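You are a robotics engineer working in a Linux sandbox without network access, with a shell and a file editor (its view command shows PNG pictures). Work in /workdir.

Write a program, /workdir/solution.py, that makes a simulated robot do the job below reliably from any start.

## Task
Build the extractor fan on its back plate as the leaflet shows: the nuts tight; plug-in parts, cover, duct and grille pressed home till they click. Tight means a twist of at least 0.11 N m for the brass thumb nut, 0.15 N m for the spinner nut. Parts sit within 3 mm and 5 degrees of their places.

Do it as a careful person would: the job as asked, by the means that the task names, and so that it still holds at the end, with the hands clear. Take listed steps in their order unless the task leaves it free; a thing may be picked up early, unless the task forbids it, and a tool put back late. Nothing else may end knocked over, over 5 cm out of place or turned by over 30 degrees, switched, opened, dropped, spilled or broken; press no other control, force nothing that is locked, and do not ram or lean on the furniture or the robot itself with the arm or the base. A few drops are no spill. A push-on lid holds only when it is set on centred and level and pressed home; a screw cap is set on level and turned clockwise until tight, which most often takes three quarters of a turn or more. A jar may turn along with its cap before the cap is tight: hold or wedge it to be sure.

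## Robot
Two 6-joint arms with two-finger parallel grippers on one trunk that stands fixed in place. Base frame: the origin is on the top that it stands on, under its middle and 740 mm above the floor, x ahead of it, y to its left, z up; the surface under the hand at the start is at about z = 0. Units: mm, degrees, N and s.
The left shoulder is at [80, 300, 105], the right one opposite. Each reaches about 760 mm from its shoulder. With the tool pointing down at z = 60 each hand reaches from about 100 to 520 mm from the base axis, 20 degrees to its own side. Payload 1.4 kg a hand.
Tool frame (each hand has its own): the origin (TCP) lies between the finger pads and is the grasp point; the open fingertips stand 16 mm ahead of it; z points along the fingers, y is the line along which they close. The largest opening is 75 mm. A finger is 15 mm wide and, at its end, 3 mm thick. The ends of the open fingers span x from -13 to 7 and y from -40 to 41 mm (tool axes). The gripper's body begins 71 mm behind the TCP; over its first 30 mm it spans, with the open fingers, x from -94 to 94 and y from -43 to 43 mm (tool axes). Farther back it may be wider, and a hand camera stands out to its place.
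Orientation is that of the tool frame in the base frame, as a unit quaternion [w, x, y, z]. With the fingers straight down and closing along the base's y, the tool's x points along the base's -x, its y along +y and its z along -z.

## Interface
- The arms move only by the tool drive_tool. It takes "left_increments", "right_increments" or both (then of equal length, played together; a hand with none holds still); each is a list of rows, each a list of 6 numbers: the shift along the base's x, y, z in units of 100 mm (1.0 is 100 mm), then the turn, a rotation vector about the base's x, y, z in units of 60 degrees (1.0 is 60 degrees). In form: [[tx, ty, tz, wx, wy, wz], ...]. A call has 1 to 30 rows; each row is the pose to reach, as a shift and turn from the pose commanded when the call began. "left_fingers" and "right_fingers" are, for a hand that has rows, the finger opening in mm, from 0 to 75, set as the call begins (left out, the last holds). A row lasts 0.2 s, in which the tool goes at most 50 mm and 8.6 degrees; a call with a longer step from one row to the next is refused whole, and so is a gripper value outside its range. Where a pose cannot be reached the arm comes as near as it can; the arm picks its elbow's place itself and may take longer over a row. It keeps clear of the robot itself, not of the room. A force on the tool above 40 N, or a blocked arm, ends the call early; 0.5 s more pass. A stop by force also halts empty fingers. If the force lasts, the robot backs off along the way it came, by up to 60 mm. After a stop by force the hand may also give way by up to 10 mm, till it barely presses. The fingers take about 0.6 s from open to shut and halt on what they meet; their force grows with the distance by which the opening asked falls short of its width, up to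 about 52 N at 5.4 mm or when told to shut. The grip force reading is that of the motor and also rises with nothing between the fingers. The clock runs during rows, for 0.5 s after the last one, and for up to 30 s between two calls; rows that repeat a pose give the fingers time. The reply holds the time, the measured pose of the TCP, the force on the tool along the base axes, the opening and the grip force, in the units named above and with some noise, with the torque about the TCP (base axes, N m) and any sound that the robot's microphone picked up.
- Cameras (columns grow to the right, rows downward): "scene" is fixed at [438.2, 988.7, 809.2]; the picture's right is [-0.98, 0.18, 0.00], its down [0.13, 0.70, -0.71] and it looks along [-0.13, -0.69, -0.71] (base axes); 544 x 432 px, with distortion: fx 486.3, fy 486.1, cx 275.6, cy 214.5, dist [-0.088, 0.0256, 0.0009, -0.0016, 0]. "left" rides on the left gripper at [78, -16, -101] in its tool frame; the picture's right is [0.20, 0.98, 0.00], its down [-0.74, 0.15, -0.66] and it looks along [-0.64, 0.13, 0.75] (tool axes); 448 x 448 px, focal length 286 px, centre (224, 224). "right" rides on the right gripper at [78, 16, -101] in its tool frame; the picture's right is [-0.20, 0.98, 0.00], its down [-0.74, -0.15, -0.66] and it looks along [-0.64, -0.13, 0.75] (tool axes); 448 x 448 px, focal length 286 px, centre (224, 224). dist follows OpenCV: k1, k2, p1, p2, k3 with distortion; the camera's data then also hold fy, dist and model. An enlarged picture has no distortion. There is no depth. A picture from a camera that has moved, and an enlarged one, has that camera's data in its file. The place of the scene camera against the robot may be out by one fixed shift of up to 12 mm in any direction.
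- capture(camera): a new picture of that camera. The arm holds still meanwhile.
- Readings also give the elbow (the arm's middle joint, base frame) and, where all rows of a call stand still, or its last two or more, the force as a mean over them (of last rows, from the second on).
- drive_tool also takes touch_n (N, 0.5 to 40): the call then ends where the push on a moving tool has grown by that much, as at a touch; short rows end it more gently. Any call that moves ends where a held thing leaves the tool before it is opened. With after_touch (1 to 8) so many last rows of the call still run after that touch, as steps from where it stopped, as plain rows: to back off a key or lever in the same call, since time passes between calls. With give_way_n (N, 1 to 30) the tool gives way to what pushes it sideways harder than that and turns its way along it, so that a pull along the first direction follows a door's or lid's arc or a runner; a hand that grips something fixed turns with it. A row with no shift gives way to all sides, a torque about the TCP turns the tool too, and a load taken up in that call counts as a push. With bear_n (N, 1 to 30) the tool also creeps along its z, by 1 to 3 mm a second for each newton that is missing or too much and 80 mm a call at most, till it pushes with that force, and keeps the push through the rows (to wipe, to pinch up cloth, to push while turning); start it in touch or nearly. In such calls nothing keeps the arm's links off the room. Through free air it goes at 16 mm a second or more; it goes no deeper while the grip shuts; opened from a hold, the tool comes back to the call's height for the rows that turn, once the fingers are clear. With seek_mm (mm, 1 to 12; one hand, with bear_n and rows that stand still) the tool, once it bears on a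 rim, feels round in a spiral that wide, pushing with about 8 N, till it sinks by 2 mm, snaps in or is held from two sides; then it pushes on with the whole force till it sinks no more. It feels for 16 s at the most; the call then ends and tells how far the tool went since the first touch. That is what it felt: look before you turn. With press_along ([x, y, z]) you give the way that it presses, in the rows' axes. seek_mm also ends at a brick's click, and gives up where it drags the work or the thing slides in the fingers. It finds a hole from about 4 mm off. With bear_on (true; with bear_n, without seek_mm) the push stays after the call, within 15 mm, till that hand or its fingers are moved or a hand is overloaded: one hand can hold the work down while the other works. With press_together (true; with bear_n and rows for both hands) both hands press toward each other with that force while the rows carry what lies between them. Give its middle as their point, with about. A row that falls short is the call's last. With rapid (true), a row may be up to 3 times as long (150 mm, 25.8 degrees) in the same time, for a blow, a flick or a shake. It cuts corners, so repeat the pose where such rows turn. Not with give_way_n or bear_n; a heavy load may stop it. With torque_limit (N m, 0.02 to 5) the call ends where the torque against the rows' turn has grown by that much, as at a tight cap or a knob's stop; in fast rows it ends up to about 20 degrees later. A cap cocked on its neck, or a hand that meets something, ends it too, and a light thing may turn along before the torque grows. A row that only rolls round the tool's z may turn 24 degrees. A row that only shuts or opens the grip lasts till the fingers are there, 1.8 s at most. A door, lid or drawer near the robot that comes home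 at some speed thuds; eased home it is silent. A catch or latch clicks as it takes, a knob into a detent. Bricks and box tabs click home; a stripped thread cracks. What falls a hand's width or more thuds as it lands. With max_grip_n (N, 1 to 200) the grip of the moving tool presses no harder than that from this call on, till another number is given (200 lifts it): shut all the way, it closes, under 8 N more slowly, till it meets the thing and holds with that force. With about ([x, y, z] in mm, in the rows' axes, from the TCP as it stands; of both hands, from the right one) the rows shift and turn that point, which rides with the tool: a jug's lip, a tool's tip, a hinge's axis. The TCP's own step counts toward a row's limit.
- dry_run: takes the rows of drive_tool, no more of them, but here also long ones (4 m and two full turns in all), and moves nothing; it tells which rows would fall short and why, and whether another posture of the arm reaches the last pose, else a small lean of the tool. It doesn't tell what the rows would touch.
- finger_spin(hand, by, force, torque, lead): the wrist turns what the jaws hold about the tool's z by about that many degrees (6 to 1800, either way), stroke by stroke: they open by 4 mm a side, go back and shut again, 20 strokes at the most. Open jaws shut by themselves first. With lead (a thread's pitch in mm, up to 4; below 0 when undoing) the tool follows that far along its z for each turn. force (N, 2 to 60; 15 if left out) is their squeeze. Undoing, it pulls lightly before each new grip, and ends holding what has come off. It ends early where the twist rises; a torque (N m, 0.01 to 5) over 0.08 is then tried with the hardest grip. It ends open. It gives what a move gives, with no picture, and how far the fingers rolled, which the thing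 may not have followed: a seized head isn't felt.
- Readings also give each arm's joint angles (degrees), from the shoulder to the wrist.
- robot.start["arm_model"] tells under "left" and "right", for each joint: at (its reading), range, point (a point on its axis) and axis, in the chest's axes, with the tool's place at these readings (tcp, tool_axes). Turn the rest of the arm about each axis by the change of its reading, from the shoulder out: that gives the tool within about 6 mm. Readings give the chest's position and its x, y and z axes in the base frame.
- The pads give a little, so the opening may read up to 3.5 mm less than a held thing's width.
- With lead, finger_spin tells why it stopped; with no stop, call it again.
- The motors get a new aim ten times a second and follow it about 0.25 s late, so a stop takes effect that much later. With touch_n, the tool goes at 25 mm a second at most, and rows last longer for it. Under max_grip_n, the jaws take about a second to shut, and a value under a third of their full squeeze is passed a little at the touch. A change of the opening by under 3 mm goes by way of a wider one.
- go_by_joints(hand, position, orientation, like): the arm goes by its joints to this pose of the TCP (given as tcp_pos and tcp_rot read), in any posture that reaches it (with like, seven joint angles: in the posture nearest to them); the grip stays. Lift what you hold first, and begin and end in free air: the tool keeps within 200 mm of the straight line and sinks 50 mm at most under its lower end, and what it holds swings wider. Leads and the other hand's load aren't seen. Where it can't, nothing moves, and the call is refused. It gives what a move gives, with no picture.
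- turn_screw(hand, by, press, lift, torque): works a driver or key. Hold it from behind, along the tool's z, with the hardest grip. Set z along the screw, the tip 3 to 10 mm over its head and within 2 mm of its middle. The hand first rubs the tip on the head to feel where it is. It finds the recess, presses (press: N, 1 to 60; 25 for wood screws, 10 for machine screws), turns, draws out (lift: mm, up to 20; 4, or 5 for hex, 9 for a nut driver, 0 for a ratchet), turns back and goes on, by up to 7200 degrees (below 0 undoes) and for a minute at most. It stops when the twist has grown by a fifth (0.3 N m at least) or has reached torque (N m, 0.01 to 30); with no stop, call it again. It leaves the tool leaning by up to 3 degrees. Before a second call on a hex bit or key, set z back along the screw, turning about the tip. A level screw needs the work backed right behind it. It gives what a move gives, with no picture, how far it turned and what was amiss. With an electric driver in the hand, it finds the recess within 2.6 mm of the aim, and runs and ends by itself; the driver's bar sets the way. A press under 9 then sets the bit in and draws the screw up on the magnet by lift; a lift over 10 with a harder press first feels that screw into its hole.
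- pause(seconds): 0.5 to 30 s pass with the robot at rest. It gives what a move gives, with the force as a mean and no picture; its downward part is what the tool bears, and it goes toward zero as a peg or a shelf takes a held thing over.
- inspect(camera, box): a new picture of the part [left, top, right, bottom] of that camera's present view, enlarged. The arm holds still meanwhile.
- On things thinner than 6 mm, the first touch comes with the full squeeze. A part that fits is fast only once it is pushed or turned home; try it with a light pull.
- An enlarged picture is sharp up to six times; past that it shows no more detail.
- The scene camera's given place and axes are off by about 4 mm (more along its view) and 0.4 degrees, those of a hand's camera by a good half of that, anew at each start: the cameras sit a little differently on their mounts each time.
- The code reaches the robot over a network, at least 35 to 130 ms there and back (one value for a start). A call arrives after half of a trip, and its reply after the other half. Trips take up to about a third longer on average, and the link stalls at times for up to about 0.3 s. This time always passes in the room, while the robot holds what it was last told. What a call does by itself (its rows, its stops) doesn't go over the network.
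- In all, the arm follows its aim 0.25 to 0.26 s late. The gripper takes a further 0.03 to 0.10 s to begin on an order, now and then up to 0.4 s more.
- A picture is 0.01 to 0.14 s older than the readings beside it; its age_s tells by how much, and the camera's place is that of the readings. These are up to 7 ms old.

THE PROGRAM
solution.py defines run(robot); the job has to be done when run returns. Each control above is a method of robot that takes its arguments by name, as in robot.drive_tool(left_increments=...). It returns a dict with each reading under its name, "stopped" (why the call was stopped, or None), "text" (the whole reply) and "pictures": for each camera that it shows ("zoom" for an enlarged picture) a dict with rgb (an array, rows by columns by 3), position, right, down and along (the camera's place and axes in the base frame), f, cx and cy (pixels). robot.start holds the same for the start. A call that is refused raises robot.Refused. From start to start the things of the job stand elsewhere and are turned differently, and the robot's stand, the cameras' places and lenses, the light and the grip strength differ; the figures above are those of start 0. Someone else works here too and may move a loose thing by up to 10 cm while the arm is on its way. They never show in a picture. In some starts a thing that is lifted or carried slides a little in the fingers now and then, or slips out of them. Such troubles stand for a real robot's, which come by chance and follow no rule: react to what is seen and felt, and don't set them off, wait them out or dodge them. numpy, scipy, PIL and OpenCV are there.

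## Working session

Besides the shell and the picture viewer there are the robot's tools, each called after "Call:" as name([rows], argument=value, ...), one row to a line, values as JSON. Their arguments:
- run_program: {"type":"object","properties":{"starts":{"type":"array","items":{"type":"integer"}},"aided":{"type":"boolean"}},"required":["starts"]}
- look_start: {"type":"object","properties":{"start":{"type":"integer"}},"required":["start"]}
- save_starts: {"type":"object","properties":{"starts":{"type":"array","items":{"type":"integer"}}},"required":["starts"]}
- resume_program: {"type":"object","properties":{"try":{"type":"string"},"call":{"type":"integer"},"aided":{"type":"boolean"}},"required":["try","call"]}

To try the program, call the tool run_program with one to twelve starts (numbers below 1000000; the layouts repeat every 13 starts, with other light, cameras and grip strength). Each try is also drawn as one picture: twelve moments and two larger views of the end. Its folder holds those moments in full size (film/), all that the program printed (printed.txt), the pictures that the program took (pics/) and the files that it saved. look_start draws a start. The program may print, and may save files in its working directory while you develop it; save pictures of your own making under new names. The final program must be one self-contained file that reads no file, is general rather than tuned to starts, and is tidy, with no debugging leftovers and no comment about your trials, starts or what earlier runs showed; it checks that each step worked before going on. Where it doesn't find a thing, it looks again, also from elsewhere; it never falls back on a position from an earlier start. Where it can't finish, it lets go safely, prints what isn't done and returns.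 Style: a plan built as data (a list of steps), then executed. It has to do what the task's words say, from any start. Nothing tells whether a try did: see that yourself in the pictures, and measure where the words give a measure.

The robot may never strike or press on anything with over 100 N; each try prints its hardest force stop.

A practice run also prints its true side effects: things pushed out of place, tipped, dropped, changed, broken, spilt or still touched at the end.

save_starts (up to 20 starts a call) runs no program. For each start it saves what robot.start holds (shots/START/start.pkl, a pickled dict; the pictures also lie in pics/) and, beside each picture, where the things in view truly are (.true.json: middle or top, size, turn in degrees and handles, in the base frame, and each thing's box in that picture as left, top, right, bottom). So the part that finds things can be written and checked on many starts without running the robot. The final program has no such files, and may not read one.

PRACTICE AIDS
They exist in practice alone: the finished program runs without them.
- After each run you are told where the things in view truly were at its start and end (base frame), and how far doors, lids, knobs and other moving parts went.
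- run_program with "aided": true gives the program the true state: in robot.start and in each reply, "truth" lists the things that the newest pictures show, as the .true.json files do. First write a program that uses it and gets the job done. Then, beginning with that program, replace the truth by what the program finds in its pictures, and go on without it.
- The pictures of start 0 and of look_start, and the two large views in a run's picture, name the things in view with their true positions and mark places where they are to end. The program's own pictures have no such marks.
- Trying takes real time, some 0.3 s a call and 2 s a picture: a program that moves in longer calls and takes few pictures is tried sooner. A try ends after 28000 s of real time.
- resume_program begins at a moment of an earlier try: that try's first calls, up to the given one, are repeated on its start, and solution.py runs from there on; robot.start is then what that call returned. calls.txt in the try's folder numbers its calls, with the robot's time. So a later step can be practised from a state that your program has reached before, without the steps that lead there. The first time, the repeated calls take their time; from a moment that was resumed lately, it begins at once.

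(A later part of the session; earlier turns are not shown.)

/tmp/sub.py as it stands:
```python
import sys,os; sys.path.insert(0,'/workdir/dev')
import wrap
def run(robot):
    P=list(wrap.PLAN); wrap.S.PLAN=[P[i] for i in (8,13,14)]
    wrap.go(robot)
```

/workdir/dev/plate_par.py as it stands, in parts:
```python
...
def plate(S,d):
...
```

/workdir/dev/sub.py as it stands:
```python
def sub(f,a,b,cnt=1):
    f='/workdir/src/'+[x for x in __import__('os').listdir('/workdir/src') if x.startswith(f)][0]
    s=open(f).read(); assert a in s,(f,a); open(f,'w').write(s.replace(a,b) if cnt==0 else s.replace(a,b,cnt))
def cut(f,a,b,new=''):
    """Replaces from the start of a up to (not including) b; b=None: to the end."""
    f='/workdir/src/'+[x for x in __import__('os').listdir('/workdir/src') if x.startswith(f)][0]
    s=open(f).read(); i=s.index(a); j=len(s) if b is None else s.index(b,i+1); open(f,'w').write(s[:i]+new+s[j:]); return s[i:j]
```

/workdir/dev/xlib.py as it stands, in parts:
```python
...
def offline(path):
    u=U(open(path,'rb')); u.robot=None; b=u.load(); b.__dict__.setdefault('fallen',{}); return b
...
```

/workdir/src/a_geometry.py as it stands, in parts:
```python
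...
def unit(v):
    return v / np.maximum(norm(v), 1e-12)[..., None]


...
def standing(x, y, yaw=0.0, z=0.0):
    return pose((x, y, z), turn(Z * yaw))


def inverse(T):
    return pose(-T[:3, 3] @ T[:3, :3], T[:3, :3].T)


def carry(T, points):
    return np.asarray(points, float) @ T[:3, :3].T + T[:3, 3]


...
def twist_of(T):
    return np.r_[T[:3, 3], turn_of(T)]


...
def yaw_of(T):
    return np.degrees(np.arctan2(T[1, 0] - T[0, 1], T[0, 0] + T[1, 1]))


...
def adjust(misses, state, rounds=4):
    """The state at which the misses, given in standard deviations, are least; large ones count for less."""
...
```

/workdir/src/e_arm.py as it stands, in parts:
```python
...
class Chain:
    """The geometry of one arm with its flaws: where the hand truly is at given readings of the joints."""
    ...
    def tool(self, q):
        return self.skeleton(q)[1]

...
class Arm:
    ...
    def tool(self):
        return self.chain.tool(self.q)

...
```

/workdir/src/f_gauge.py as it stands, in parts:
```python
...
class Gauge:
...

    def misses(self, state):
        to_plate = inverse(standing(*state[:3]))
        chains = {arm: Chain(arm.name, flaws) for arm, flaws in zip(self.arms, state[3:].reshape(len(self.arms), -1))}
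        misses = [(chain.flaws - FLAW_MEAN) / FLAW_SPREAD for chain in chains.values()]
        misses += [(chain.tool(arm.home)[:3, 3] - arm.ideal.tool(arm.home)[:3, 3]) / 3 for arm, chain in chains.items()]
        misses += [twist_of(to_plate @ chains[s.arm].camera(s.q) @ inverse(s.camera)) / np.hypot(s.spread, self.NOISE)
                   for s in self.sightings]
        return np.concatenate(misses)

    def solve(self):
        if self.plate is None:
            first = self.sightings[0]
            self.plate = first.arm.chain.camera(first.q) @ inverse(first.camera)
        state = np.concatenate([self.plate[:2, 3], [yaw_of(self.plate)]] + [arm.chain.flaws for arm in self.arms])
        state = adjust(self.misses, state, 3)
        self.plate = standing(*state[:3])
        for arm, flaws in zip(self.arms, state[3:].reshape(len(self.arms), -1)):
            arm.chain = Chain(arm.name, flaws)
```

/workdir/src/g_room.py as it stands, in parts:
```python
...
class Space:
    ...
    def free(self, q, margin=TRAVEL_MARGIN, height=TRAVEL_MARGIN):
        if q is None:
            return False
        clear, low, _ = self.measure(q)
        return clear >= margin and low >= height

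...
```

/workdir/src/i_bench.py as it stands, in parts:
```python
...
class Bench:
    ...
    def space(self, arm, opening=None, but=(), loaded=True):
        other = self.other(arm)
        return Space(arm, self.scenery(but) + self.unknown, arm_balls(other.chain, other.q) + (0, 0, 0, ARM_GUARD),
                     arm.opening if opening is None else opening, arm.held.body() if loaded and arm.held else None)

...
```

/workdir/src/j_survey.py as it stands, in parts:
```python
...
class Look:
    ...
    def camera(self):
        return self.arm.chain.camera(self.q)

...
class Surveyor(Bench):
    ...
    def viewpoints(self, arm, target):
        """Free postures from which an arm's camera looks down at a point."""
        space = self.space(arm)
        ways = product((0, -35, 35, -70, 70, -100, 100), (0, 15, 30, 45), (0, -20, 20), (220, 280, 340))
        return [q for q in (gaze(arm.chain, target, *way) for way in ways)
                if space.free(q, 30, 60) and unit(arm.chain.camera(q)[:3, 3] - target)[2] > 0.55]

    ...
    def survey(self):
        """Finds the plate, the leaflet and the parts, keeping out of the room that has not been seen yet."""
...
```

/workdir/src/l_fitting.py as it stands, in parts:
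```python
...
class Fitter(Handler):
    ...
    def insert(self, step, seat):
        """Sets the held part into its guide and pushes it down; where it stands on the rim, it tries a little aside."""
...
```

```bash
cd /workdir && grep -n "adjust(" src/*.py; cat src/d_vision.py; cat dev/sub.py; cat dev/xlib.py
```

```text
src/a_geometry.py:104:def adjust(misses, state, rounds=4):
src/f_gauge.py:74:        state = adjust(self.misses, state, 3)


# ---------------------------------------------------------------------------------------------- vision

# Hues as the logs of red and of blue over green, less those of the table.
HUES = {"table": (0.0, 0.0), "grey": (0.31, 0.13), "red": (1.2, 0.12), "yellow": (0.5, -0.85), "wood": (0.64, -0.3),
        "blue": (-0.15, 0.58)}
POOR = 0.35  # A model that matches a picture less well than this is not where the thing is.


class View:
    """A picture without distortion, and the pose of its camera as the robot reads it."""

    def __init__(self, picture):
        self.rgb = np.ascontiguousarray(picture["rgb"])
        self.size = np.array(self.rgb.shape[1::-1])
        self.f, self.centre = picture["f"], np.array([picture["cx"], picture["cy"]]) - 0.5
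        axes = np.array([picture["right"], picture["down"], picture["along"]], float).T
        self.read = pose(picture["position"], Rotation.from_matrix(axes).as_matrix())
        gain = max(1.0, 50 / max(float(np.percentile(self.rgb[..., 1], 75)), 1.0))
        self.smooth = cv2.GaussianBlur(gain * self.rgb.astype(np.float32), (0, 0), 0.7 * gain ** 0.25)

    def project(self, points):
        """Pixels of points in the camera's frame."""
        return points[..., :2] / np.maximum(points[..., 2:], 1.0) * self.f + self.centre

    def rays(self, pixels):
        flat = (np.asarray(pixels, float) - self.centre) / self.f
        return unit(np.concatenate([flat, np.ones_like(flat[..., :1])], -1))

    def holds(self, pixels, margin=0):
        return ((pixels >= margin) & (pixels <= self.size - 1 - margin)).all(-1)

    def sample(self, pixels, image=None):
        at = pixels.astype(np.float32).reshape(len(pixels), -1, 2)
        image = self.smooth if image is None else image
        values = cv2.remap(image, at[..., 0], at[..., 1], cv2.INTER_LINEAR, borderMode=cv2.BORDER_REPLICATE)
        return values.reshape(pixels.shape[:-1] + image.shape[2:])

    @cached_property
    def hues(self):
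        """A mask for each hue, and one for black; the green table shows the colour cast and the light."""
        tones = tone(self.smooth)
        chroma = tones[..., ::2] - tones[..., 1:2]
        green = (chroma[..., 0] < -0.18) & (chroma[..., 1] < 0.05) & (chroma[..., 1] > -0.5) & (tones[..., 1] > 3.7)
        table = np.median(chroma[green], 0) if green.mean() > 0.02 else tone(TABLE)[::2] - tone(TABLE)[1]
        nearest = np.argmin([norm(chroma - table - hue) for hue in HUES.values()], 0)
        bare = (nearest == 0).astype(np.float32) + 1e-4
        light = cv2.blur(tones[..., 1] * bare, (91, 91)) / cv2.blur(bare, (91, 91))
        black = (tones[..., 1] < light - 0.5) & (nearest < 2)
        return {"black": black} | {name: (nearest == k) & ~black for k, name in enumerate(HUES)}

    def spot(self, camera, pixels, z):
        """Where the rays through some pixels meet the level z."""
        rays = self.rays(pixels) @ camera[:3, :3].T
        return camera[:3, 3] + rays * ((z - camera[2, 3]) / np.minimum(rays[..., 2], -0.01))[..., None]


def patches(mask, least):
    """The pixels of each connected patch of a mask that has at least so many."""
    count, labels, stats, _ = cv2.connectedComponentsWithStats(mask.astype(np.uint8))
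    return [np.argwhere(labels == k)[:, ::-1] for k in range(1, count) if stats[k, cv2.CC_STAT_AREA] >= least]


def vivid(difference, shine):
    """A difference of tones without the share of its brightness that shadows and shine may change."""
    return difference - shine * difference.mean(-1, keepdims=True)


@dataclass
class Edges:
    """Edge points that a view should show: their places, directions across them, and contrasts."""
    view: View
    points: np.ndarray
    across: np.ndarray
    contrast: np.ndarray
    weight: np.ndarray
    shine: float

    def pixels(self, camera):
        to_camera = inverse(camera)
        at = self.view.project(carry(to_camera, self.points))
        return at, unit(self.view.project(carry(to_camera, self.points + 0.1 * self.across)) - at)


def edge_points(body, eye):
    """Points on the outline and the creases of a body seen from eye, and the ways across them."""
    own_eye = carry(inverse(body.T), eye)
    parts = [(k, s.outline(own_eye)) for k, s in enumerate(body.model.solids) if s.traced]
    owner = np.concatenate([np.full(len(e), k) for k, e in parts])
    point, along, one, other = np.concatenate([e for _, e in parts]).transpose(1, 0, 2)
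    bevel = np.array([s.bevel for s in body.model.solids])[owner, None]
    sight = unit(point - own_eye)
    faces = ((one * sight).sum(1) < 0).astype(int) + ((other * sight).sum(1) < 0)
    across = unit(np.cross(along, sight))
    across *= np.where((across * (one + other)).sum(1) < 0, -1, 1)[:, None]
    core = point - bevel * (one + other) / (1 + (one * other).sum(1))[:, None]
    point = core + bevel * np.where((faces == 2)[:, None], unit(one + other), across)
    faces[abs((along * sight).sum(1)) > 0.97] = 0
    return carry(body.T, point), across @ body.T[:3, :3].T, faces, owner, bevel[:, 0]


def expected_edges(view, camera, body, others):
    """The edges of a body that are in plain sight from the camera's pose."""
    eye = camera[:3, 3]
    point, across, faces, owner, bevel = edge_points(body, eye)
    local = carry(inverse(camera), point)
    shown = (faces > 0) & (local[:, 2] > 20) & view.holds(view.project(local), 4)
    point, across, faces, owner, bevel = (a[shown] for a in (point, across, faces, owner, bevel))
    distance = norm(point - eye)
    aside = np.maximum(1.5 * distance / view.f, 0.3) + 0.45 * bevel
    rays = unit(np.concatenate([point + s * aside[:, None] * across for s in (-1, 1)]) - eye)
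    depth, tones, which = (a.reshape(2, len(point), *a.shape[1:]) for a in cast([body] + others, eye, rays))
    contrast = np.nan_to_num(vivid(tones[1] - tones[0], body.model.shine))
    slack = 4 * aside + 1
    plain = ((which[0] == owner) & (depth > distance - slack).all(0) & (norm(contrast) > 0.12)
             & ((faces == 1) | (depth[1] < distance + slack)))
    weight = np.minimum(norm(contrast) / 0.4, 1) * np.where(faces == 2, 1 / (1.5 + 2 * bevel), 1)
    return Edges(view, point[plain], across[plain], unit(contrast[plain]), weight[plain], body.model.shine)


def edge_strength(change, contrast):
    """How much a change of tone looks like the contrast that is expected."""
    along = (change * contrast).sum(-1)
    return np.maximum(along, 0) * (along / np.maximum(norm(change), 1e-6)) ** 2


def trace(edges, camera, span):
    """Looks across each edge point, span pixels each way. Gives the pixels found and their clearness."""
    at, normal = edges.pixels(camera)
    steps = np.arange(-int(span) - 3, int(span) + 4)
    line = at[:, None] + steps[:, None] * normal[:, None]
    sideways = normal[:, None, ::-1] * (1.2, -1.2)
    colours = sum(edges.view.sample(line + k * sideways) for k in (-1, 0, 1)) / 3
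    tones = tone(colours)
    strength = edge_strength(vivid(tones[:, 2:] - tones[:, :-2], edges.shine), edges.contrast[:, None])
    peak = (strength[:, 1:-1] >= strength[:, :-2]) & (strength[:, 1:-1] >= strength[:, 2:])
    merit = peak * np.sqrt(strength[:, 1:-1]) * np.exp(-0.7 * (steps[2:-2] / span) ** 2)
    best, row = merit[:, 1:-1].argmax(1) + 2, np.arange(len(at))
    slope = colours[:, 2:] - colours[:, :-2]
    rise = np.maximum((slope * unit(slope[row, best])[:, None]).sum(-1), 0) ** 2
    around = np.arange(-2, 3)
    rise = rise[row[:, None], best[:, None] + around]
    offset = steps[1:-1][best] + rise @ around / np.maximum(rise.sum(1), 1e-12)
    clear = np.clip((strength[row, best] - 0.02) / 0.06, 0, 1) * (merit[row, best - 1] > 0)
    return at + offset[:, None] * normal, normal, clear


def best_shift(edges, camera, span):
    """The shift of the picture, up to span pixels, at which the edges match best, and how well."""
    at, normal = edges.pixels(camera)
    pick = np.linspace(0, len(at) - 1, min(len(at), 160)).astype(int)
    step = max(1.0, span / 16)
    grid = np.arange(-span, span + 0.1, step)
    shifts = np.stack(np.meshgrid(grid, grid), -1).reshape(-1, 2)
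    tones = tone(cv2.GaussianBlur(edges.view.smooth, (0, 0), 0.5 * step))
    spots, reach = at[pick, None] + shifts, (step + 0.5) * normal[pick, None]
    change = vivid(edges.view.sample(spots + reach, tones) - edges.view.sample(spots - reach, tones), edges.shine)
    strength = np.minimum(edge_strength(change, edges.contrast[pick, None]), 0.2) / 0.2
    merit = edges.weight[pick] @ strength / edges.weight[pick].sum() * (1 - 0.1 * (norm(shifts) / span) ** 2)
    return shifts[merit.argmax()], merit.max()


def slid_across(view, camera, body, others, point, span):
    """The move of a body across the line of sight to a point, by up to span mm, at which its edges match best."""
    edges, distance = expected_edges(view, camera, body, others), norm(point - camera[:3, 3])
    if len(edges.points) < 12:
        return np.eye(4)
    pixel = view.project(carry(inverse(camera), point)) + best_shift(edges, camera, span * view.f / distance)[0]
    return pose(carry(camera, view.rays(pixel) * distance) - point)


@dataclass
class Fit:
    move: np.ndarray
    match: float
    count: int
    spread: np.ndarray

    def merit(self, caution):
        """The match, less what chance may have added to it with so few edge points."""
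        return self.match - caution / np.sqrt(self.count + 1)


def fit(views, camera, bodies, others, frame, prior, spans, start=np.zeros(6)):
    """Finds the move of some bodies that lays their edges on those in the views.

    The move is sought, from `start` on, as a twist of `frame` whose parts have the standard deviations `prior`;
    spans are the widths of the search (mm), round by round.
    """
    state, prior = start, np.asarray(prior, float)
    result = Fit(np.eye(4), 0.0, 0, prior)
    for span in spans:
        move = frame @ twist(state) @ inverse(frame)
        moved, found = [body.moved(move) for body in bodies], []
        for view, body in product(views, moved):
            edges = expected_edges(view, camera, body, [other for other in moved if other is not body] + others)
            if len(edges.points):
                scale = view.f / np.median(norm(edges.points - camera[:3, 3]))
                reach = np.clip(span * scale, 2.5, 40)
                own = carry(inverse(move @ frame), edges.points)
                found.append((view, own, *trace(edges, camera, reach), edges.weight, reach, max(0.5, 0.12 * scale)))
        count = sum(len(f[1]) for f in found)
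        if count < 12:
            return result
        weight, clear = (np.concatenate([f[k] for f in found]) for k in (5, 4))
        reach, noise = (np.concatenate([np.full(len(f[1]), f[k]) for f in found]) for k in (6, 7))

        def misses(s):
            T = inverse(camera) @ frame @ twist(s)
            return np.concatenate([((view.project(carry(T, own)) - seen) * normal).sum(1)
                                   for view, own, seen, normal, *_ in found])

        for shrink in (1.0, 0.6, 0.35, 0.25):
            miss = misses(state)
            J = np.stack([(misses(state + 0.01 * d) - miss) / 0.01 for d in np.eye(6)], 1)
            width = np.maximum(reach * shrink, 1.5 * noise)
            trust = weight * clear / (1 + (miss / width) ** 2) ** 2 / (4 * noise ** 2)
            H = J.T @ (J * trust[:, None]) + np.diag(prior ** -2)
            state = state - np.linalg.solve(H, J.T @ (trust * miss) + state / prior ** 2)
        match = weight @ (clear * (abs(misses(state)) < 2.5 * noise)) / weight.sum()
        result = Fit(frame @ twist(state) @ inverse(frame), match, count, np.sqrt(np.diag(np.linalg.inv(H))))
    return result
def sub(f,a,b,cnt=1):
    f='/workdir/src/'+[x for x in __import__('os').listdir('/workdir/src') if x.startswith(f)][0]
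    s=open(f).read(); assert a in s,(f,a); open(f,'w').write(s.replace(a,b) if cnt==0 else s.replace(a,b,cnt))
def cut(f,a,b,new=''):
    """Replaces from the start of a up to (not including) b; b=None: to the end."""
    f='/workdir/src/'+[x for x in __import__('os').listdir('/workdir/src') if x.startswith(f)][0]
    s=open(f).read(); i=s.index(a); j=len(s) if b is None else s.index(b,i+1); open(f,'w').write(s[:i]+new+s[j:]); return s[i:j]
"""Helpers for experiments: from xlib import *"""
import sys,os,pickle,time,json; sys.path.insert(0,'/workdir/dev')
from mock import S,NAMES,lib
globals().update({k:v for k,v in vars(S).items() if not k.startswith('__')})
def truth_parts(b,layout):
    for t in json.load(open(f'/workdir/shots/{layout}/pics/000_scene.true.json'))['things']:
        T=standing(*t['centre'][:2],t['yaw'])
        if 'leaflet' in t['name']: b.leaflet=T
        else: b.loose.append(Part(KINDS[NAMES[t['name']]],T@pose((0,-11*(t['name']=='fan motor'),0)),0.8))
class P(pickle.Pickler):
    def persistent_id(s,o):
        if o is s.robot: return 'robot'
        if isinstance(o,Kind): return o.name
    def reducer_override(s,o):
        if isinstance(o,View): return (_view,(o.rgb,o.f,o.centre,o.read))
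        return NotImplemented
def _view(rgb,f,c,read): return View(dict(rgb=rgb,f=f,cx=c[0]+.5,cy=c[1]+.5,position=read[:3,3],right=read[:3,0],down=read[:3,1],along=read[:3,2]))
class U(pickle.Unpickler):
    def persistent_load(s,i): return s.robot if i=='robot' else KINDS[i]
def save(b,name,looks=True):
    for a in b.arms: a.reply={k:v for k,v in a.reply.items() if k!='pictures'}
    keep=b.looks
    if not looks: b.looks=[replace(l,view=None) for l in keep]
    with open(name+'.state','wb') as f: p=P(f); p.robot=b.robot; p.dump(b)
    b.looks=keep
def restore(robot,path):
    u=U(open(path,'rb')); u.robot=robot; b=u.load()
    r=robot.pause(seconds=0.5)
    for a in b.arms:
        q=a.q; a.note(r)
        if abs(q-a.q).max()>.25: print('restore: q differs',a.name,a.q-q)
    return b
def offline(path):
    u=U(open(path,'rb')); u.robot=None; b=u.load(); b.__dict__.setdefault('fallen',{}); return b
def show(views,cam,targets,others,name):
    lib.sheet([lib.overlay(S,v,cam,targets,others,2) for v in views],name,2)
def extra(a): return [l for l in a.reply['text'].split('\n') if l and ('out of reach' in l or not l.startswith(('left','right','clock','chest')))]
def tru(a,name): return [(t['centre'],t['yaw'],t['tilt']) for t in a.reply.get('truth',[]) if name in t['name']]
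def pic(path):
    from PIL import Image
    p=json.load(open(path.replace('.png','.json'))); p['rgb']=np.array(Image.open(path).convert('RGB')); return View(p)
def layout_of(robot):
    mine={(t['name'],tuple(t['centre'])) for t in robot.start['truth']}
    return max(range(13),key=lambda l:len(mine&{(t['name'],tuple(t['centre'])) for t in json.load(open(f'/workdir/shots/{l}/pics/000_scene.true.json'))['things']}))
```

```bash
cd /workdir && cp -r src backup/src_050 && python - <<'E'
import sys; sys.path.insert(0,'dev')
from sub import *
cut('a_','\n\ndef adjust(',None,'')
cut('f_','    def misses(self, state):',None,'''    def misses(self, state):
        """By how many standard deviations a state is off: from what is usual for the arms, and from the sightings."""
        to_plate = inverse(standing(*state[:3]))
        chains = {arm: Chain(arm.name, flaws) for arm, flaws in zip(self.arms, state[3:].reshape(len(self.arms), -1))}
        misses = [(chain.flaws - FLAW_MEAN) / FLAW_SPREAD for chain in chains.values()]
        misses += [(chain.tool(arm.home)[:3, 3] - arm.ideal.tool(arm.home)[:3, 3]) / 3 for arm, chain in chains.items()]
        misses += [twist_of(to_plate @ chains[s.arm].camera(s.q) @ inverse(s.camera)) / np.hypot(s.spread, self.NOISE)
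                   for s in self.sightings]
        return np.concatenate(misses)

    def solve(self):
        """Makes the misses least; large ones of the sightings count for less."""
        if self.plate is None:
            first = self.sightings[0]
            self.plate = first.arm.chain.camera(first.q) @ inverse(first.camera)
        state = np.concatenate([self.plate[:2, 3], [yaw_of(self.plate)]] + [arm.chain.flaws for arm in self.arms])
        seen = slice(-6 * len(self.sightings), None)
        for rounds in (1, 6, 6):
            miss = self.misses(state)
            J = np.stack([(self.misses(state + 1e-3 * d) - miss) / 1e-3 for d in np.eye(len(state))], 1)
            trust = np.ones(len(miss))
            for _ in range(rounds):
                step = -np.linalg.solve(J.T @ (J * trust[:, None]), J.T @ (trust * miss))
                trust[seen] = 1 / (1 + ((miss + J @ step)[seen] / 4) ** 2)
            state = state + step
        self.plate = standing(*state[:3])
        for arm, flaws in zip(self.arms, state[3:].reshape(len(self.arms), -1)):
            arm.chain = Chain(arm.name, flaws)
''')
sub('j_','''        """Free postures from which an arm's camera looks down at a point."""''','''        """Free postures from which an arm's camera looks down at a point, and the arm's weight takes up its play."""''')
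sub('j_','''if space.free(q, 30, 60) and unit(''','''if space.free(q, 30, 60) and q[1] > -42 and unit(''')
E
tail -5 src/a_geometry.py
cat > /tmp/t5.py <<'E'
import sys; sys.path.insert(0,'/workdir/dev')
from xlib import *
import glob
np.set_printoptions(linewidth=200,suppress=True)
for p in sorted(glob.glob('runs/050*/survey.state'))+['runs/044_start50/survey.state']:
    b=offline(p)
    S0=list(b.gauge.sightings); w0=max(abs((a.chain.flaws-FLAW_MEAN)/FLAW_SPREAD).max() for a in b.arms); P0=b.plate
    out=[]
    for S1 in (S0,[s for s in S0 if s.q[1]>-42]):
        b.gauge.sightings=S1
        for a in b.arms: a.chain=Chain(a.name,FLAW_MEAN)
        b.gauge.solve()
        out.append('%.1f %s'%(max(abs((a.chain.flaws-FLAW_MEAN)/FLAW_SPREAD).max() for a in b.arms),(b.gauge.plate[:2,3]-P0[:2,3]).round(1)))
    b.unknown=[LOW_AIR]
    for a in b.arms: a.q=PARKED
    print(p[5:16],'%.1f'%w0,out,[len(b.viewpoints(a,carry(b.plate,(25,0,DECK)))) for a in b.arms],b.plate[:2,3].round())
E
timeout 500 python /tmp/t5.py
```

```text
def heading(degrees):
    a = np.radians(degrees)
    return np.stack([np.cos(a), np.sin(a), np.zeros_like(a)], -1)
050_start52 1.9 ['1.7 [-0.  0.]', '1.9 [-0.5  0.4]'] [63, 44] [425. 168.]
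050_start53 4.4 ['3.2 [-0.1  0.1]', '2.7 [-1.  -0.1]'] [57, 7] [381. 320.]
050_start54 3.0 ['2.6 [ 0.  -0.1]', '2.6 [-0.7  0.6]'] [65, 49] [389. 133.]
050_start55 2.7 ['2.7 [-0.  0.]', '2.7 [-0.3 -0.1]'] [64, 49] [425.  99.]
050_start56 1.9 ['1.8 [ 0.  -0.1]', '1.8 [-0.4  0.3]'] [60, 32] [381. 220.]
050_start57 3.0 ['3.0 [-0.   0.1]', '3.0 [-0.3  0.4]'] [61, 50] [379. 121.]
050_start58 23.5 ['2.8 [-0.2  0.7]', '1.8 [-1.2  1.3]'] [67, 34] [379. 223.]
050_start59 2.9 ['2.9 [0.  0.1]', '2.9 [-0.   0.2]'] [61, 49] [425.  99.]
050_start60 2.2 ['2.2 [ 0.1 -0.2]', '2.2 [ 0.2 -0.1]'] [65, 26] [382. 222.]
050_start61 1.5 ['1.5 [-0. -0.]', '1.5 [-0. -0.]'] [61, 52] [425. 100.]
050_start62 2.7 ['2.4 [0.1 0.2]', '2.4 [0.1 0.2]'] [61, 47] [460. 133.]
050_start64 3.3 ['2.4 [-0.  0.]', '1.7 [-0.5  0.2]'] [69, 42] [425. 169.]
044_start50 5.4 ['3.5 [-0.  -0.1]', '2.3 [ 0.  -0.1]'] [62, 31] [380. 220.]
```

```bash
cd /workdir && grep -v "    look\|stroke" runs/050_start54/log.txt | awk '/STEP.*motor/{f=1} f' | cut -c1-230 | head -90
```

```text
  447 STEP 3 motor
  447   pick left motor [123. 196.] tilt 8 skew 0
  455    loose motor m 0.59 383 moved [-0.4  1.6  0.   0.   0.   0.5] rise -0.5 up [0. 0. 1.] d021
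  463     trim 2 pulses, off [ 1.  -1.1  2.4 -0.7 -0.6  0.1] droop [ 0.  -0.6  0.   0.   0.   0. ]
  470    held w 40.7 m 0.62 off [-3.3  0.5  0.2  0.  -7.4  1.5] d022
  477    WATCH m 0.11 best 0.36 moved [ -1.2  -0.9  -4.    1.5 -11.4  -0.9] d023
  477    sight m 0.88 1064 jump [-1.7  3.2 -1.7] held 0.36 rel [ 5.9  4.4 37.3] lean [-10.9  -6.1] yaw 1.6 d024
  481    WATCH m 0.24 best 0.36 moved [0. 0. 0. 0. 0. 0.] d025
  481    sight m 0.87 968 jump [-0.4  0.4  0.5] held 0.24 rel [ 5.4  3.5 17.3] lean [-1.9 -0.6] yaw -0.4 d026
  487     trim 4 pulses, off [-0.6 -6.3  3.1 -1.9 -0.2 -0.1]
  487    WATCH m 0.21 best 0.31 moved [0. 0. 0. 0. 0. 0.] d027
  487    sight m 0.88 933 jump [0.4 0.1 0.1] held 0.21 rel [ 5.3  3.7 18.1] lean [-1.2 -1.4] yaw -0.2 d028
  492     trim 4 pulses, off [-0.8 -6.2  3.1 -1.9 -0.2 -0.1]
  494    WATCH m 0.23 best 0.32 moved [0. 0. 0. 0. 0. 0.] d029
  494    sight m 0.87 939 jump [ 0.1  0.3 -0.1] held 0.23 rel [ 5.   3.9 18. ] lean [-1.2 -1.2] yaw -0.1 d030
  499     trim 4 pulses, off [-0.6 -7.1  2.9 -1.8 -0.2 -0.3] droop [0.  0.  0.7 0.  0.  0. ]
  499    WATCH m 0.22 best 0.32 moved [0. 0. 0. 0. 0. 0.] d031
  499    sight m 0.86 934 jump [-0.1  0.1 -0.1] held 0.22 rel [ 4.9  4.  18.1] lean [-1.1 -1.4] yaw -0.2 d032
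  505     trim 4 pulses, off [-0.5 -7.1  2.9 -1.7 -0.1 -0.3] droop [0.  0.  0.7 0.  0.  0. ]
  507    WATCH m 0.19 best 0.33 moved [0. 0. 0. 0. 0. 0.] d033
  507    sight m 0.86 946 jump [-0.1 -0.2  0.1] held 0.19 rel [ 4.8  4.  17.9] lean [-1.1 -1. ] yaw -0.3 d034
  513     trim 4 pulses, off [-0.5 -5.4  3.  -1.5  0.  -0.4] droop [0.  0.  0.7 0.  0.  0. ]
  513    WATCH m 0.20 best 0.31 moved [0. 0. 0. 0. 0. 0.] d035
  513    sight m 0.86 941 jump [0.2 0.1 0.1] held 0.20 rel [ 4.8  4.  18. ] lean [-1.1 -1.1] yaw -0.3 d036
  518     trim 4 pulses, off [-0.7 -5.6  3.  -1.5 -0.1 -0.2] droop [0.  0.  0.7 0.  0.  0. ]
  520    WATCH m 0.20 best 0.32 moved [0. 0. 0. 0. 0. 0.] d037
  520    sight m 0.87 940 jump [-0.2 -0.1 -0.2] held 0.20 rel [ 4.8  4.  18. ] lean [-1.  -1.1] yaw -0.3 d038
  525     trim 4 pulses, off [ 0.4 -6.2  3.1 -1.5 -0.2 -0.2] droop [0.  0.  0.7 0.  0.  0. ]
  525    WATCH m 0.19 best 0.33 moved [0. 0. 0. 0. 0. 0.] d039
  525    sight m 0.87 937 jump [0.1 0.  0.1] held 0.19 rel [ 4.8  4.1 18.1] lean [-0.9 -1.2] yaw -0.2 d040
  531     trim 4 pulses, off [ 0.4 -6.1  3.1 -1.5 -0.2 -0.2] droop [0.  0.  0.7 0.  0.  0. ]
  533    WATCH m 0.18 best 0.29 moved [0. 0. 0. 0. 0. 0.] d041
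  533    sight m 0.86 947 jump [ 0.   0.1 -0.1] held 0.18 rel [ 4.7  4.1 18. ] lean [-0.9 -0.9] yaw -0.3 d042
  538     trim 4 pulses, off [-0.8 -6.1  3.  -1.3  0.  -0.3] droop [0.  0.  0.7 0.  0.  0. ]
  538    WATCH m 0.18 best 0.32 moved [0. 0. 0. 0. 0. 0.] d043
  538    sight m 0.87 946 jump [0.2 0.2 0.1] held 0.18 rel [ 4.6  4.2 17.9] lean [-0.9 -0.9] yaw -0.3 d044
  544     trim 4 pulses, off [-0.8 -6.3  2.7 -1.3  0.  -0.4] droop [0.  0.  0.7 0.  0.  0. ]
  546    WATCH m 0.21 best 0.33 moved [0. 0. 0. 0. 0. 0.] d045
  546    sight m 0.87 931 jump [-0.3 -0.2 -0.3] held 0.21 rel [ 4.3  4.3 18.1] lean [-1.  -1.4] yaw -0.4 d046
  553     trim 4 pulses, off [ 0.5 -7.8  3.2 -1.7 -0.3 -0.4] droop [0.  0.  0.7 0.  0.  0. ]
  553    WATCH m 0.18 best 0.32 moved [0. 0. 0. 0. 0. 0.] d047
  553    sight m 0.87 932 jump [0.1 0.  0.2] held 0.18 rel [ 4.3  4.4 18.1] lean [-1.  -1.4] yaw -0.4 d048
  558     trim 4 pulses, off [ 0.5 -7.8  2.9 -1.7 -0.3 -0.4] droop [0.  0.  0.7 0.  0.  0. ]
  560    WATCH m 0.19 best 0.34 moved [0. 0. 0. 0. 0. 0.] d049
  560    sight m 0.85 945 jump [-0.1 -0.4 -0.1] held 0.19 rel [ 4.2  4.4 17.9] lean [-1.  -0.9] yaw -0.4 d050
  566     trim 4 pulses, off [ 0.2 -4.   3.4 -0.8 -0.5 -0.4] droop [-0.4  0.   0.7  0.   0.   0. ]
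  566    WATCH m 0.21 best 0.32 moved [0. 0. 0. 0. 0. 0.] d051
  566    sight m 0.86 941 jump [0.2 0.5 0.1] held 0.21 rel [ 4.1  4.5 18.3] lean [-0.3 -0.9] yaw -0.4 d052
  571     trim 4 pulses, off [ 0.1 -4.5  3.1 -0.9 -0.4 -0.4] droop [-0.4  0.   0.7  0.   0.   0. ]
  571 TROUBLE Trouble('the motor does not go in') ['install', 'insert']
  571 PRINT Trying again: the motor does not go in.
  574   put_down left motor
  588    WATCH m 0.19 best 0.71 moved [-6.   0.9  1.1 -2.5 -8.6  2.8] d053
  594     trim 1 pulses, off [ 0.4  1.3  3.4  0.8 -0.3 -0.4]
  601    put at [460. 359.] up [0. 0. 1.] [([450.0, 364.0, 39.0], 75.0, 0)]
  601 STEP 3 motor
  601   pick left motor [460. 359.] tilt 0 skew 0
  607    loose motor m 0.69 658 moved [ 0.6  0.3  0.   0.   0.  -0.2] rise -2.2 up [0. 0. 1.] d054
  622     trim 10 pulses, off [ 0.9 -0.2  1.6  0.  -0.1  0.3]
  628    held w 41.2 m 0.70 off [-2.1  0.5 -5.5  0.2 -0.9  0.4] d055
  631       reply left w 0.0 [457.3 309.9 150.1] F [-4.8, 0.3, -3.4] | stopped in row 9 (left hand): the held thing left the tool; the commanded pose is now the measured one | ['stopped in row 9 (left hand): the held thing left th
  632 TROUBLE Trouble('the motor has slipped in the fingers, or out of them') ['install', 'approach', 'travel', 'check_move', 'check_hold']
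  632 PRINT Trying again: the motor has slipped in the fingers, or out of them.
  633 STEP 3 motor
  637     notice pic 95 + motor(531,349|0.67)up[ 0.   0.9 -0.4] -
  647   pick left motor [531. 349.] tilt -24 skew 0 up [ 0.   0.9 -0.4] -> [ 0.   0.9 -0.4]
  650    loose motor m 0.63 479 moved [ 0.3 -2.8  0.   0.   0.  -0.3] rise -2.8 up [ 0.   0.9 -0.4] d056
  662     trim 2 pulses, off [-0.1  0.   2.5 -0.2 -0.1 -0.1]
  668    WATCH m 0.51 best 0.52 moved [0. 0. 0. 0. 0. 0.] d057
  668    held w 41.1 m 0.51 off [-3.4  0.6 -2.8 -0.1  2.9  0. ] d058
  673   put_down left motor
  684     trim 0 pulses, off [-1.   0.8  3.8  0.3  0.2  0. ]
  691    put at [454. 395.] up [ 0.   0.9 -0.4] [([458.0, 359.0, 28.0], 6.0, 112)]
  697   pick left motor [454. 395.] tilt 31 skew 0 up [ 0.   0.9 -0.4] -> [0. 0. 1.]
  703    loose motor m 0.45 340 moved [-0.9  3.8  0.   0.   0.   0. ] rise -2.9 up [ 0.   0.9 -0.4] d059
  717     trim 4 pulses, off [ 0.  -0.1  2.4  0.  -0.3  0.3]
  727 TROUBLE Trouble('the fingers have no good hold on the motor') ['install', 'fetch', 'bring_near', 'pick']
  727 PRINT Trying again: the fingers have no good hold on the motor.
  727 STEP 3 motor
  734    loose motor m 0.37 545 moved [ 0.  -0.4  0.   0.   0.  -2.2] rise 0.0 up [ 0.   0.9 -0.4] d060
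  987       reply right w 9.7 [ 273.3 -498.5  213.8] F [1.9, -1.4, 3.0] | stopped in row 22 (right hand): the arm was blocked; the commanded pose is now the measured one | ['the right forearm leant on something, up to 34 N', 'stop
  988       reply right w 9.7 [ 272.6 -499.7  213.8] F [0.5, -0.7, 2.1] | None | ['stops so far: 1']
  988 TROUBLE Trouble('the right arm was stopped: stopped in row 22 (right hand): the arm was blocked; the commanded pose is now the measured one') ['install', 'fetch', 'find', 'search', 'look_around', 'travel', 'check_move']
  988 PRINT Trying again: the right arm was stopped: stopped in row 22 (right hand): the arm was blocked; the commanded pose is now the measured one.
  989       reply right w 9.7 [ 272.8 -499.2  213.9] F [0.5, -0.4, 0.5] | None | ['stops so far: 1']
  989 STEP 3 motor
  994       reply right w 9.7 [ 254.2 -332.7  169.4] F [0.0, -1.1, 0.5] | None | ['stops so far: 1']
  999       reply right w 9.7 [ 478.2 -408.7  242.8] F [-0.5, -0.1, -0.3] | None | ['stops so far: 1']
 1012       reply right w 9.7 [ 301.6 -430.8  164.3] F [-1.0, 0.4, 1.5] | None | ['stops so far: 1']
 1028       reply left w 10.1 [557.1 167.7 233. ] F [4.3, -0.3, 3.5] | None | ['stops so far: 1']
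```

```bash
cd /workdir && cat dev/wrap.py
```

```text
"""Logging around the program: log.txt, dNNN.pkl (fits, drawn on demand by dev/d.py), states."""
from xlib import *
import traceback
G=dict(clock=0,n=0,pics=0,calls=0,b=None); fits=[]
def log(*a):
    with open('log.txt','a') as f: print('%5.0f'%G['clock'],*a,file=f)
def r1(v,n=1): return np.round(np.asarray(v,float),n)+0.0
def hook(cls,name):
    old=getattr(cls,name)
    def deco(f):
        setattr(cls,name,lambda *a,**k:f(old,*a,**k)); return f
    return deco
@hook(Arm,'note')
def _(old,a,reply):
    old(a,reply); G['clock']=reply['clock']; G['calls']+=1; e=extra(a)
    if e and G['calls']>2 or reply.get('stopped'): log('      reply',a.name,'w',a.opening,r1(a.tool[:3,3]),'F',reply[a.name+'_wrist_force'],'|',reply['stopped'],'|',[x[:150] for x in e])
    return reply
@hook(Arm,'picture')
def _(old,a,box=None):
    v=old(a,box); G['pics']+=1; v.no=G['pics']; return v
@hook(Arm,'pulse')
def _(old,a,step):
    q=a.q; st=a.pulse_start.copy(); old(a,step); G['pulses']=G.get('pulses',0)+1
    open('pulses.txt','a').write(json.dumps([a.name,q.tolist(),step.tolist(),(a.q-q).tolist(),st.tolist(),a.held and a.held.kind.name])+'\n')
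@hook(Arm,'follow')
def _(old,a,path,*p,**k):
    q0=a.q; r=old(a,path,*p,**k)
    if not r: open('lags.txt','a').write(json.dumps([a.name,a.held and a.held.kind.name,a.q.tolist(),(a.q-path[-1]).tolist(),np.sign(path[-1]-([q0]+list(path))[-2]).tolist(),(a.strain(Z,a.held.body().middle) if a.held else np.zeros(6)).tolist(),a.held and a.held.kind.weight])+'\n')
    return r
@hook(Arm,'trim')
def _(old,a,goal,point,*p,**k):
    G['pulses']=0; r=old(a,goal,point,*p,**k); e=gap(goal@pose(point),a.tool@pose(point))
    log('    trim',G['pulses'],'pulses, off',r1(e),*(('droop',r1(a.droop)) if a.droop.any() else ())); return r
@hook(S,'fit')
def _(old,views,cam,t,o,*a):
    r=old(views,cam,t,o,*a); fits.append((views,cam,[x.moved(r.move) for x in t],o,r)); del fits[:-20]
    if t[0].model is PLATE: G['plate']=r; G['views']=views
    return r
KEY={id(m):k for k,m in MODELS.items()}|{id(PLATE):'plate',id(LEAFLET):'leaflet',id(MAST):'mast',id(ARM_FOOT):'foot'}
def dump(b,arm,views,targets):
    G['n']+=1; os.makedirs('d',exist_ok=True)
    with open('d/%03d.pkl'%G['n'],'wb') as f:
        pickle.dump(dict(pics=[v.no for v in views],cam=arm.camera,tool=arm.tool,opening=arm.opening,targets=[(KEY[id(t.model)],t.T) for t in targets],
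            loose=[(p.kind.name,p.T) for p in b.loose],held=arm.held and (arm.held.kind.name,arm.held.T),work=b.work,fitted=[(p.kind.name,p.T) for p in b.fitted]),f)
    return 'd%03d'%G['n']
def listing(b): return ' '.join('%s(%.0f,%.0f|%.2f)'%(p.kind.name[:4],*p.T[:2,3],p.merit) for p in sorted(b.loose,key=lambda p:p.kind.name))
@hook(Surveyor,'look')
def _(old,b,arm):
    l=old(b,arm); log('    look',arm.name,'pic',l.view.no,r1(arm.camera[:3,3],0)); return l
@hook(Surveyor,'notice')
def _(old,b,look):
    was=list(b.loose); old(b,look); f=lambda p:'%s(%.0f,%.0f|%.2f)'%(p.kind.name,*p.T[:2,3],p.merit)+('' if p.upright else 'up%s'%r1(p.T[2,:3]))
    near=lambda p,L:any(q.kind is p.kind and norm(q.T[:2,3]-p.T[:2,3])<15 for q in L)
    new=[f(p) for p in b.loose if not near(p,was)]; gone=[f(p) for p in was if not near(p,b.loose)]
    if new or gone: log('    notice pic',look.view.no,'+',*new,'-',*gone)
@hook(Surveyor,'survey')
def _(old,b):
    G['b']=b; old(b); log('SURVEY',len(b.looks),'looks',len(b.gauge.sightings),'sightings; plate',r1(b.plate[:2,3]),r1(yaw_of(b.plate)),'leaflet',b.leaflet is not None and (r1(b.leaflet[:2,3]),r1(yaw_of(b.leaflet))),listing(b)); save(b,'survey')
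@hook(Surveyor,'measure_loose')
def _(old,b,arm,part,span):
    fits.clear(); T,rise,r=old(b,arm,part,span)
    log('   loose',part.kind.name,'m %.2f'%r.match,r.count,'moved',r1(gap(part.T,T)),'rise %.1f'%rise,'up',r1(T[2,:3]),dump(b,arm,fits[-1][0],[Body(part.kind.model,shifted(T,rise*Z))]) if fits else ''); return T,rise,r
@hook(Handler,'pick')
def _(old,b,arm,part,grip):
    log('  pick',arm.name,part.kind.name,r1(part.T[:2,3],0),'tilt',grip.tilt,'skew',round(yaw_of(grip.askew)),*(() if part.upright else ('up',r1(part.T[2,:3]),'->',r1(grip.ends)))); old(b,arm,part,grip)
    log('   held w',arm.opening,'m %.2f'%arm.held.merit,'off',r1(gap(inverse(grip.T),arm.held.T)),dump(b,arm,fits[-1][0],[arm.held.body(arm.tool)]))
@hook(Handler,'watch_held')
def _(old,b,arm,view,others):
    fits.clear(); T=arm.held.T; m=old(b,arm,view,others); G['held']=m
    if len(fits)>1: log('   WATCH m %.2f'%fits[0][4].match,'best %.2f'%max(f[4].match for f in fits[1:]),'moved',r1(gap(T,arm.held.T)),dump(b,arm,[view],[arm.held.body(arm.tool)]))
    return m
@hook(Handler,'put_down')
def _(old,b,arm,*a):
    log('  put_down',arm.name,arm.held.kind.name); p=old(b,arm,*a); log('   put at',r1(p.T[:2,3],0),'up',r1(p.T[2,:3]),[t for t in tru(arm,p.kind.name.split()[-1]) if norm(t[0]-p.centre)<40]); return p
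@hook(Fitter,'sight')
def _(old,b,step,seat,doubt):
    w=b.work; a=b.left; fits.clear()
    try: views=old(b,step,seat,doubt)
    except Trouble:
        log('   sight FAILED m %.2f'%G['plate'].match,dump(b,a,G['views'],[Body(PLATE,b.work)]+[p.body(b.work) for p in b.fitted]+([a.held.body(a.tool)] if a.held else []))); raise
    r=G['plate']
    d=dump(b,a,views,[Body(PLATE,b.work)]+[p.body(b.work) for p in b.fitted]+([a.held.body(a.tool)] if a.held else []))
    rel=inverse(b.work@seat)@a.tool@a.held.T if a.held else None
    log('   sight m %.2f'%r.match,r.count,'jump',r1(gap(w@seat,b.work@seat)[:3]),*(('held %.2f'%G['held'],'rel',r1(rel[:3,3]),'lean',r1(np.degrees(rel[:2,2])),'yaw %.1f'%yaw_of(rel)) if a.held else ()),d); return views
@hook(Fitter,'fit_fitted')
def _(old,b,part,views,doubt):
    T,r=old(b,part,views,doubt); log('   fitted?',part.kind.name,'m %.2f'%r.match,r.count,'off',r1(gap(part.T,T)),'sd',r1(r.spread)); return T,r
@hook(Fitter,'bear_down')
def _(old,b,seat,h,force):
    a=b.left; old(b,seat,h,force); rel=inverse(b.work@seat)@a.tool@a.held.T
    log('   push to',h,force,'N -> rel',r1(rel[:3,3]),'F',a.reply['left_wrist_force'],'catches',b.catches,'w',a.opening)
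@hook(Arm,'drive')
def _(old,a,aims,fingers=None,**k):
    r=old(a,aims,fingers,**k)
    if fingers==0 and not a.held and 'max_grip_n' in k and G.get('screw'): log('    stroke',k,'z %.1f'%a.tool[2,3],'q6 %.0f'%a.q[5],'w',a.opening,'g',a.reply[a.name+'_grasp_force'],'Mz',a.reply[a.name+'_moment'][2],[t for t in tru(a,'nut') if t[0][2]>30 and norm(t[0][:2]-a.tool[:2,3])<25])
    return r
@hook(Fitter,'install')
def _(old,b,step):
    log('STEP',PLAN.index(step),step.name)
    try: old(b,step)
    except (Stuck,Trouble,b.robot.Refused) as e: log('TROUBLE',repr(e),[f.name for f in traceback.extract_tb(e.__traceback__) if f.name not in('_','<lambda>')]); raise
    save(b,'s%02d'%PLAN.index(step),False)
@hook(Fitter,'screw')
def _(old,b,step,seat):
    G['screw']=1
    try: old(b,step,seat)
    finally: G['screw']=0
class Stop(BaseException): pass
LIMIT=dict(clock=3300,tries=5)
@hook(Fitter,'empty_hands')
def _(old,b):
    G['tries']=G.get('tries',0)+1
    if G['clock']>LIMIT['clock']: log('TIME LIMIT'); raise Stop
    old(b)
    if G['tries']>LIMIT['tries'] and G.get('step'): raise Stop
@hook(Arm,'allows')
def _(old,a,path):
    r=old(a,path)
    if not r: log('    guard refuses',a.name,r1(path[-1],0))
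    return r
@hook(Fitter,'press_on')
def _(old,b,button,wanted):
    old(b,button,wanted); log('   press_on',r1(button[:3,3]),'catches',b.catches)
@hook(Fitter,'persist')
def _(old,b,action,*a):
    if not a: return old(b,action)
    G['tries']=0; G['step']=1; step=a[0]
    try: old(b,action,step)
    except Stop:
        if G['clock']>LIMIT['clock']: raise
        log('SKIPPED',step.name); print('SKIPPED',step.name); save(b,'skip%02d'%PLAN.index(step),False)
        if step.name in('motor',): raise
    finally: G['step']=0
def go(robot):
    S.print=lambda *a:(log('PRINT',*a),'Fitted' in str(a[0])[:7] or print(*a))
    t=time.process_time()
    try: S.run(robot)
    except Stop: pass
    except BaseException:
        log('CRASH',traceback.format_exc())
        if G['b']: save(G['b'],'crash',False)
        raise
    log('END cpu %.0f'%(time.process_time()-t),G['calls'],'calls',G['pics'],'pics',__import__('resource').getrusage(0).ru_maxrss//1024,'MB')
```

```bash
cd /workdir && python dev/d.py 050_start54 22 23 53 57 59 60 && cat dev/d.py | head -40; grep -n "motor" -A9 src/c_models.py | head -60; ls runs/050_start54/ runs/050_start54/film | head -50
```

```text
"""python dev/d.py RUN n1 n2 ... [-w]: draws dumps (close view only unless -w) to /tmp/d.png"""
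from xlib import *
import glob,re
def files(run): return sorted([f for f in glob.glob(run+'/pics/*.png') if not os.path.basename(f).startswith('000_')],key=lambda f:int(os.path.basename(f).split('_')[0]))
def model(k): return {'plate':PLATE,'leaflet':LEAFLET}.get(k) or MODELS[k]
def load(run,n):
    d=pickle.load(open(f'{run}/d/{int(n):03d}.pkl','rb')); F=files(run); d['views']=[pic(F[k-1]) for k in d['pics']]
    d['bodies']=[Body(model(k),T) for k,T in d['targets']]; d['hand']=Body(hand_model(round(d['opening'])),d['tool'],True); return d
def gamma(v,g=.6):
    v.rgb=(255*(v.rgb/255.)**g).astype(np.uint8); return v
if __name__=='__main__':
    a=sys.argv[1:]; wide='-w' in a; raw='-r' in a; a=[x for x in a if x[0]!='-']; ims=[]; run=None
    for n in a:
        if not n.isdigit(): run='/workdir/runs/'+n; continue
        d=load(run,n)
        for v in d['views'] if wide else d['views'][-1:]:
            im=lib.overlay(S,gamma(v),d['cam'],[] if raw else d['bodies'],[d['hand']],1); im=cv2.resize(im,(448,448)); cv2.putText(im,n,(5,20),0,.7,(255,255,0),2); ims.append(im)
    lib.sheet(ims,'/tmp/d.png',min(len(ims),4 if len(ims)>6 else 3))
37:def motor_model():
38-    solids = [Round(21, 0, 15.3, STEEL, (60, 66, 60), bevel=0.5), Round(21.2, 15.3, 24.5, COPPER, COPPER),
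39-              Round(21, 24.5, 30.8, IRON, (80, 80, 76), bevel=1.8), Round(8.8, 30.8, 35, IRON, IRON, bevel=0.5),
40-              Round(3.9, 35, 78, IRON, (80, 84, 78), bevel=1.2)]
41-    for angle, stud in zip(STUD_ANGLES, STUDS):
42-        solids += [Round(8.9, 8, 11, STEEL, at=stud[:2], bore=3.9, bevel=0.3, step=1),
43-                   block((15, 39), (-7.1, 7.1), (8, 11), STEEL, standing(0, 0, angle), bevel=0.5)]
44-    return Model(solids)
45-
46-
--
61:    "motor": motor_model(),
62-    "thumb nut": Model([Round(6.7, 0, 8, BRASS, OLIVE, bevel=0.7, step=1),
63-                        Round(8.55, 8, 22, BRASS, OLIVE, bore=3.2, bevel=0.5, step=1)]),
64-    "damp sensor": Model([block((-10, 10), (-9, 9), (0, 26), BLACK, bevel=1.6, step=1.3)]),
65-    "timer": Model([block((-14, 14), (-8, 8), (0, 30), RED, bevel=1.6, step=1.3)]),
66-    "capacitor": Model([Round(9, 0, 32, YELLOW, bevel=1.4, step=1), Round(7.45, 31, 32.1, VENT, VENT, step=1)]),
67-    "cover": Model([block((-22, 22), (-63, 63), (0, 42), WHITE, bevel=2.3)]),
68-    "impeller": impeller_model(),
69-    "spinner nut": Model([Round(12.6, 0, 14, VENT, (86, 88, 86), top_radius=13.05, bevel=1.4, step=1),
70-                          Round(13.3, 14, 20, VENT, VENT, top_radius=8.2, bevel=0.5, step=1),
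runs/050_start54/:
S_src.py
calls.txt
d
film
film.png
lags.txt
log.txt
pics
printed.txt
pulses.txt
s00.state
s01.state
s02.state
skip03.state
solution.py
survey.state

runs/050_start54/film:
00_0s.png
01_41s.png
02_88s.png
03_122s.png
04_207s.png
05_294s.png
06_406s.png
07_559s.png
08_767s.png
09_911s.png
10_1078s.png
11_1200s.png
```

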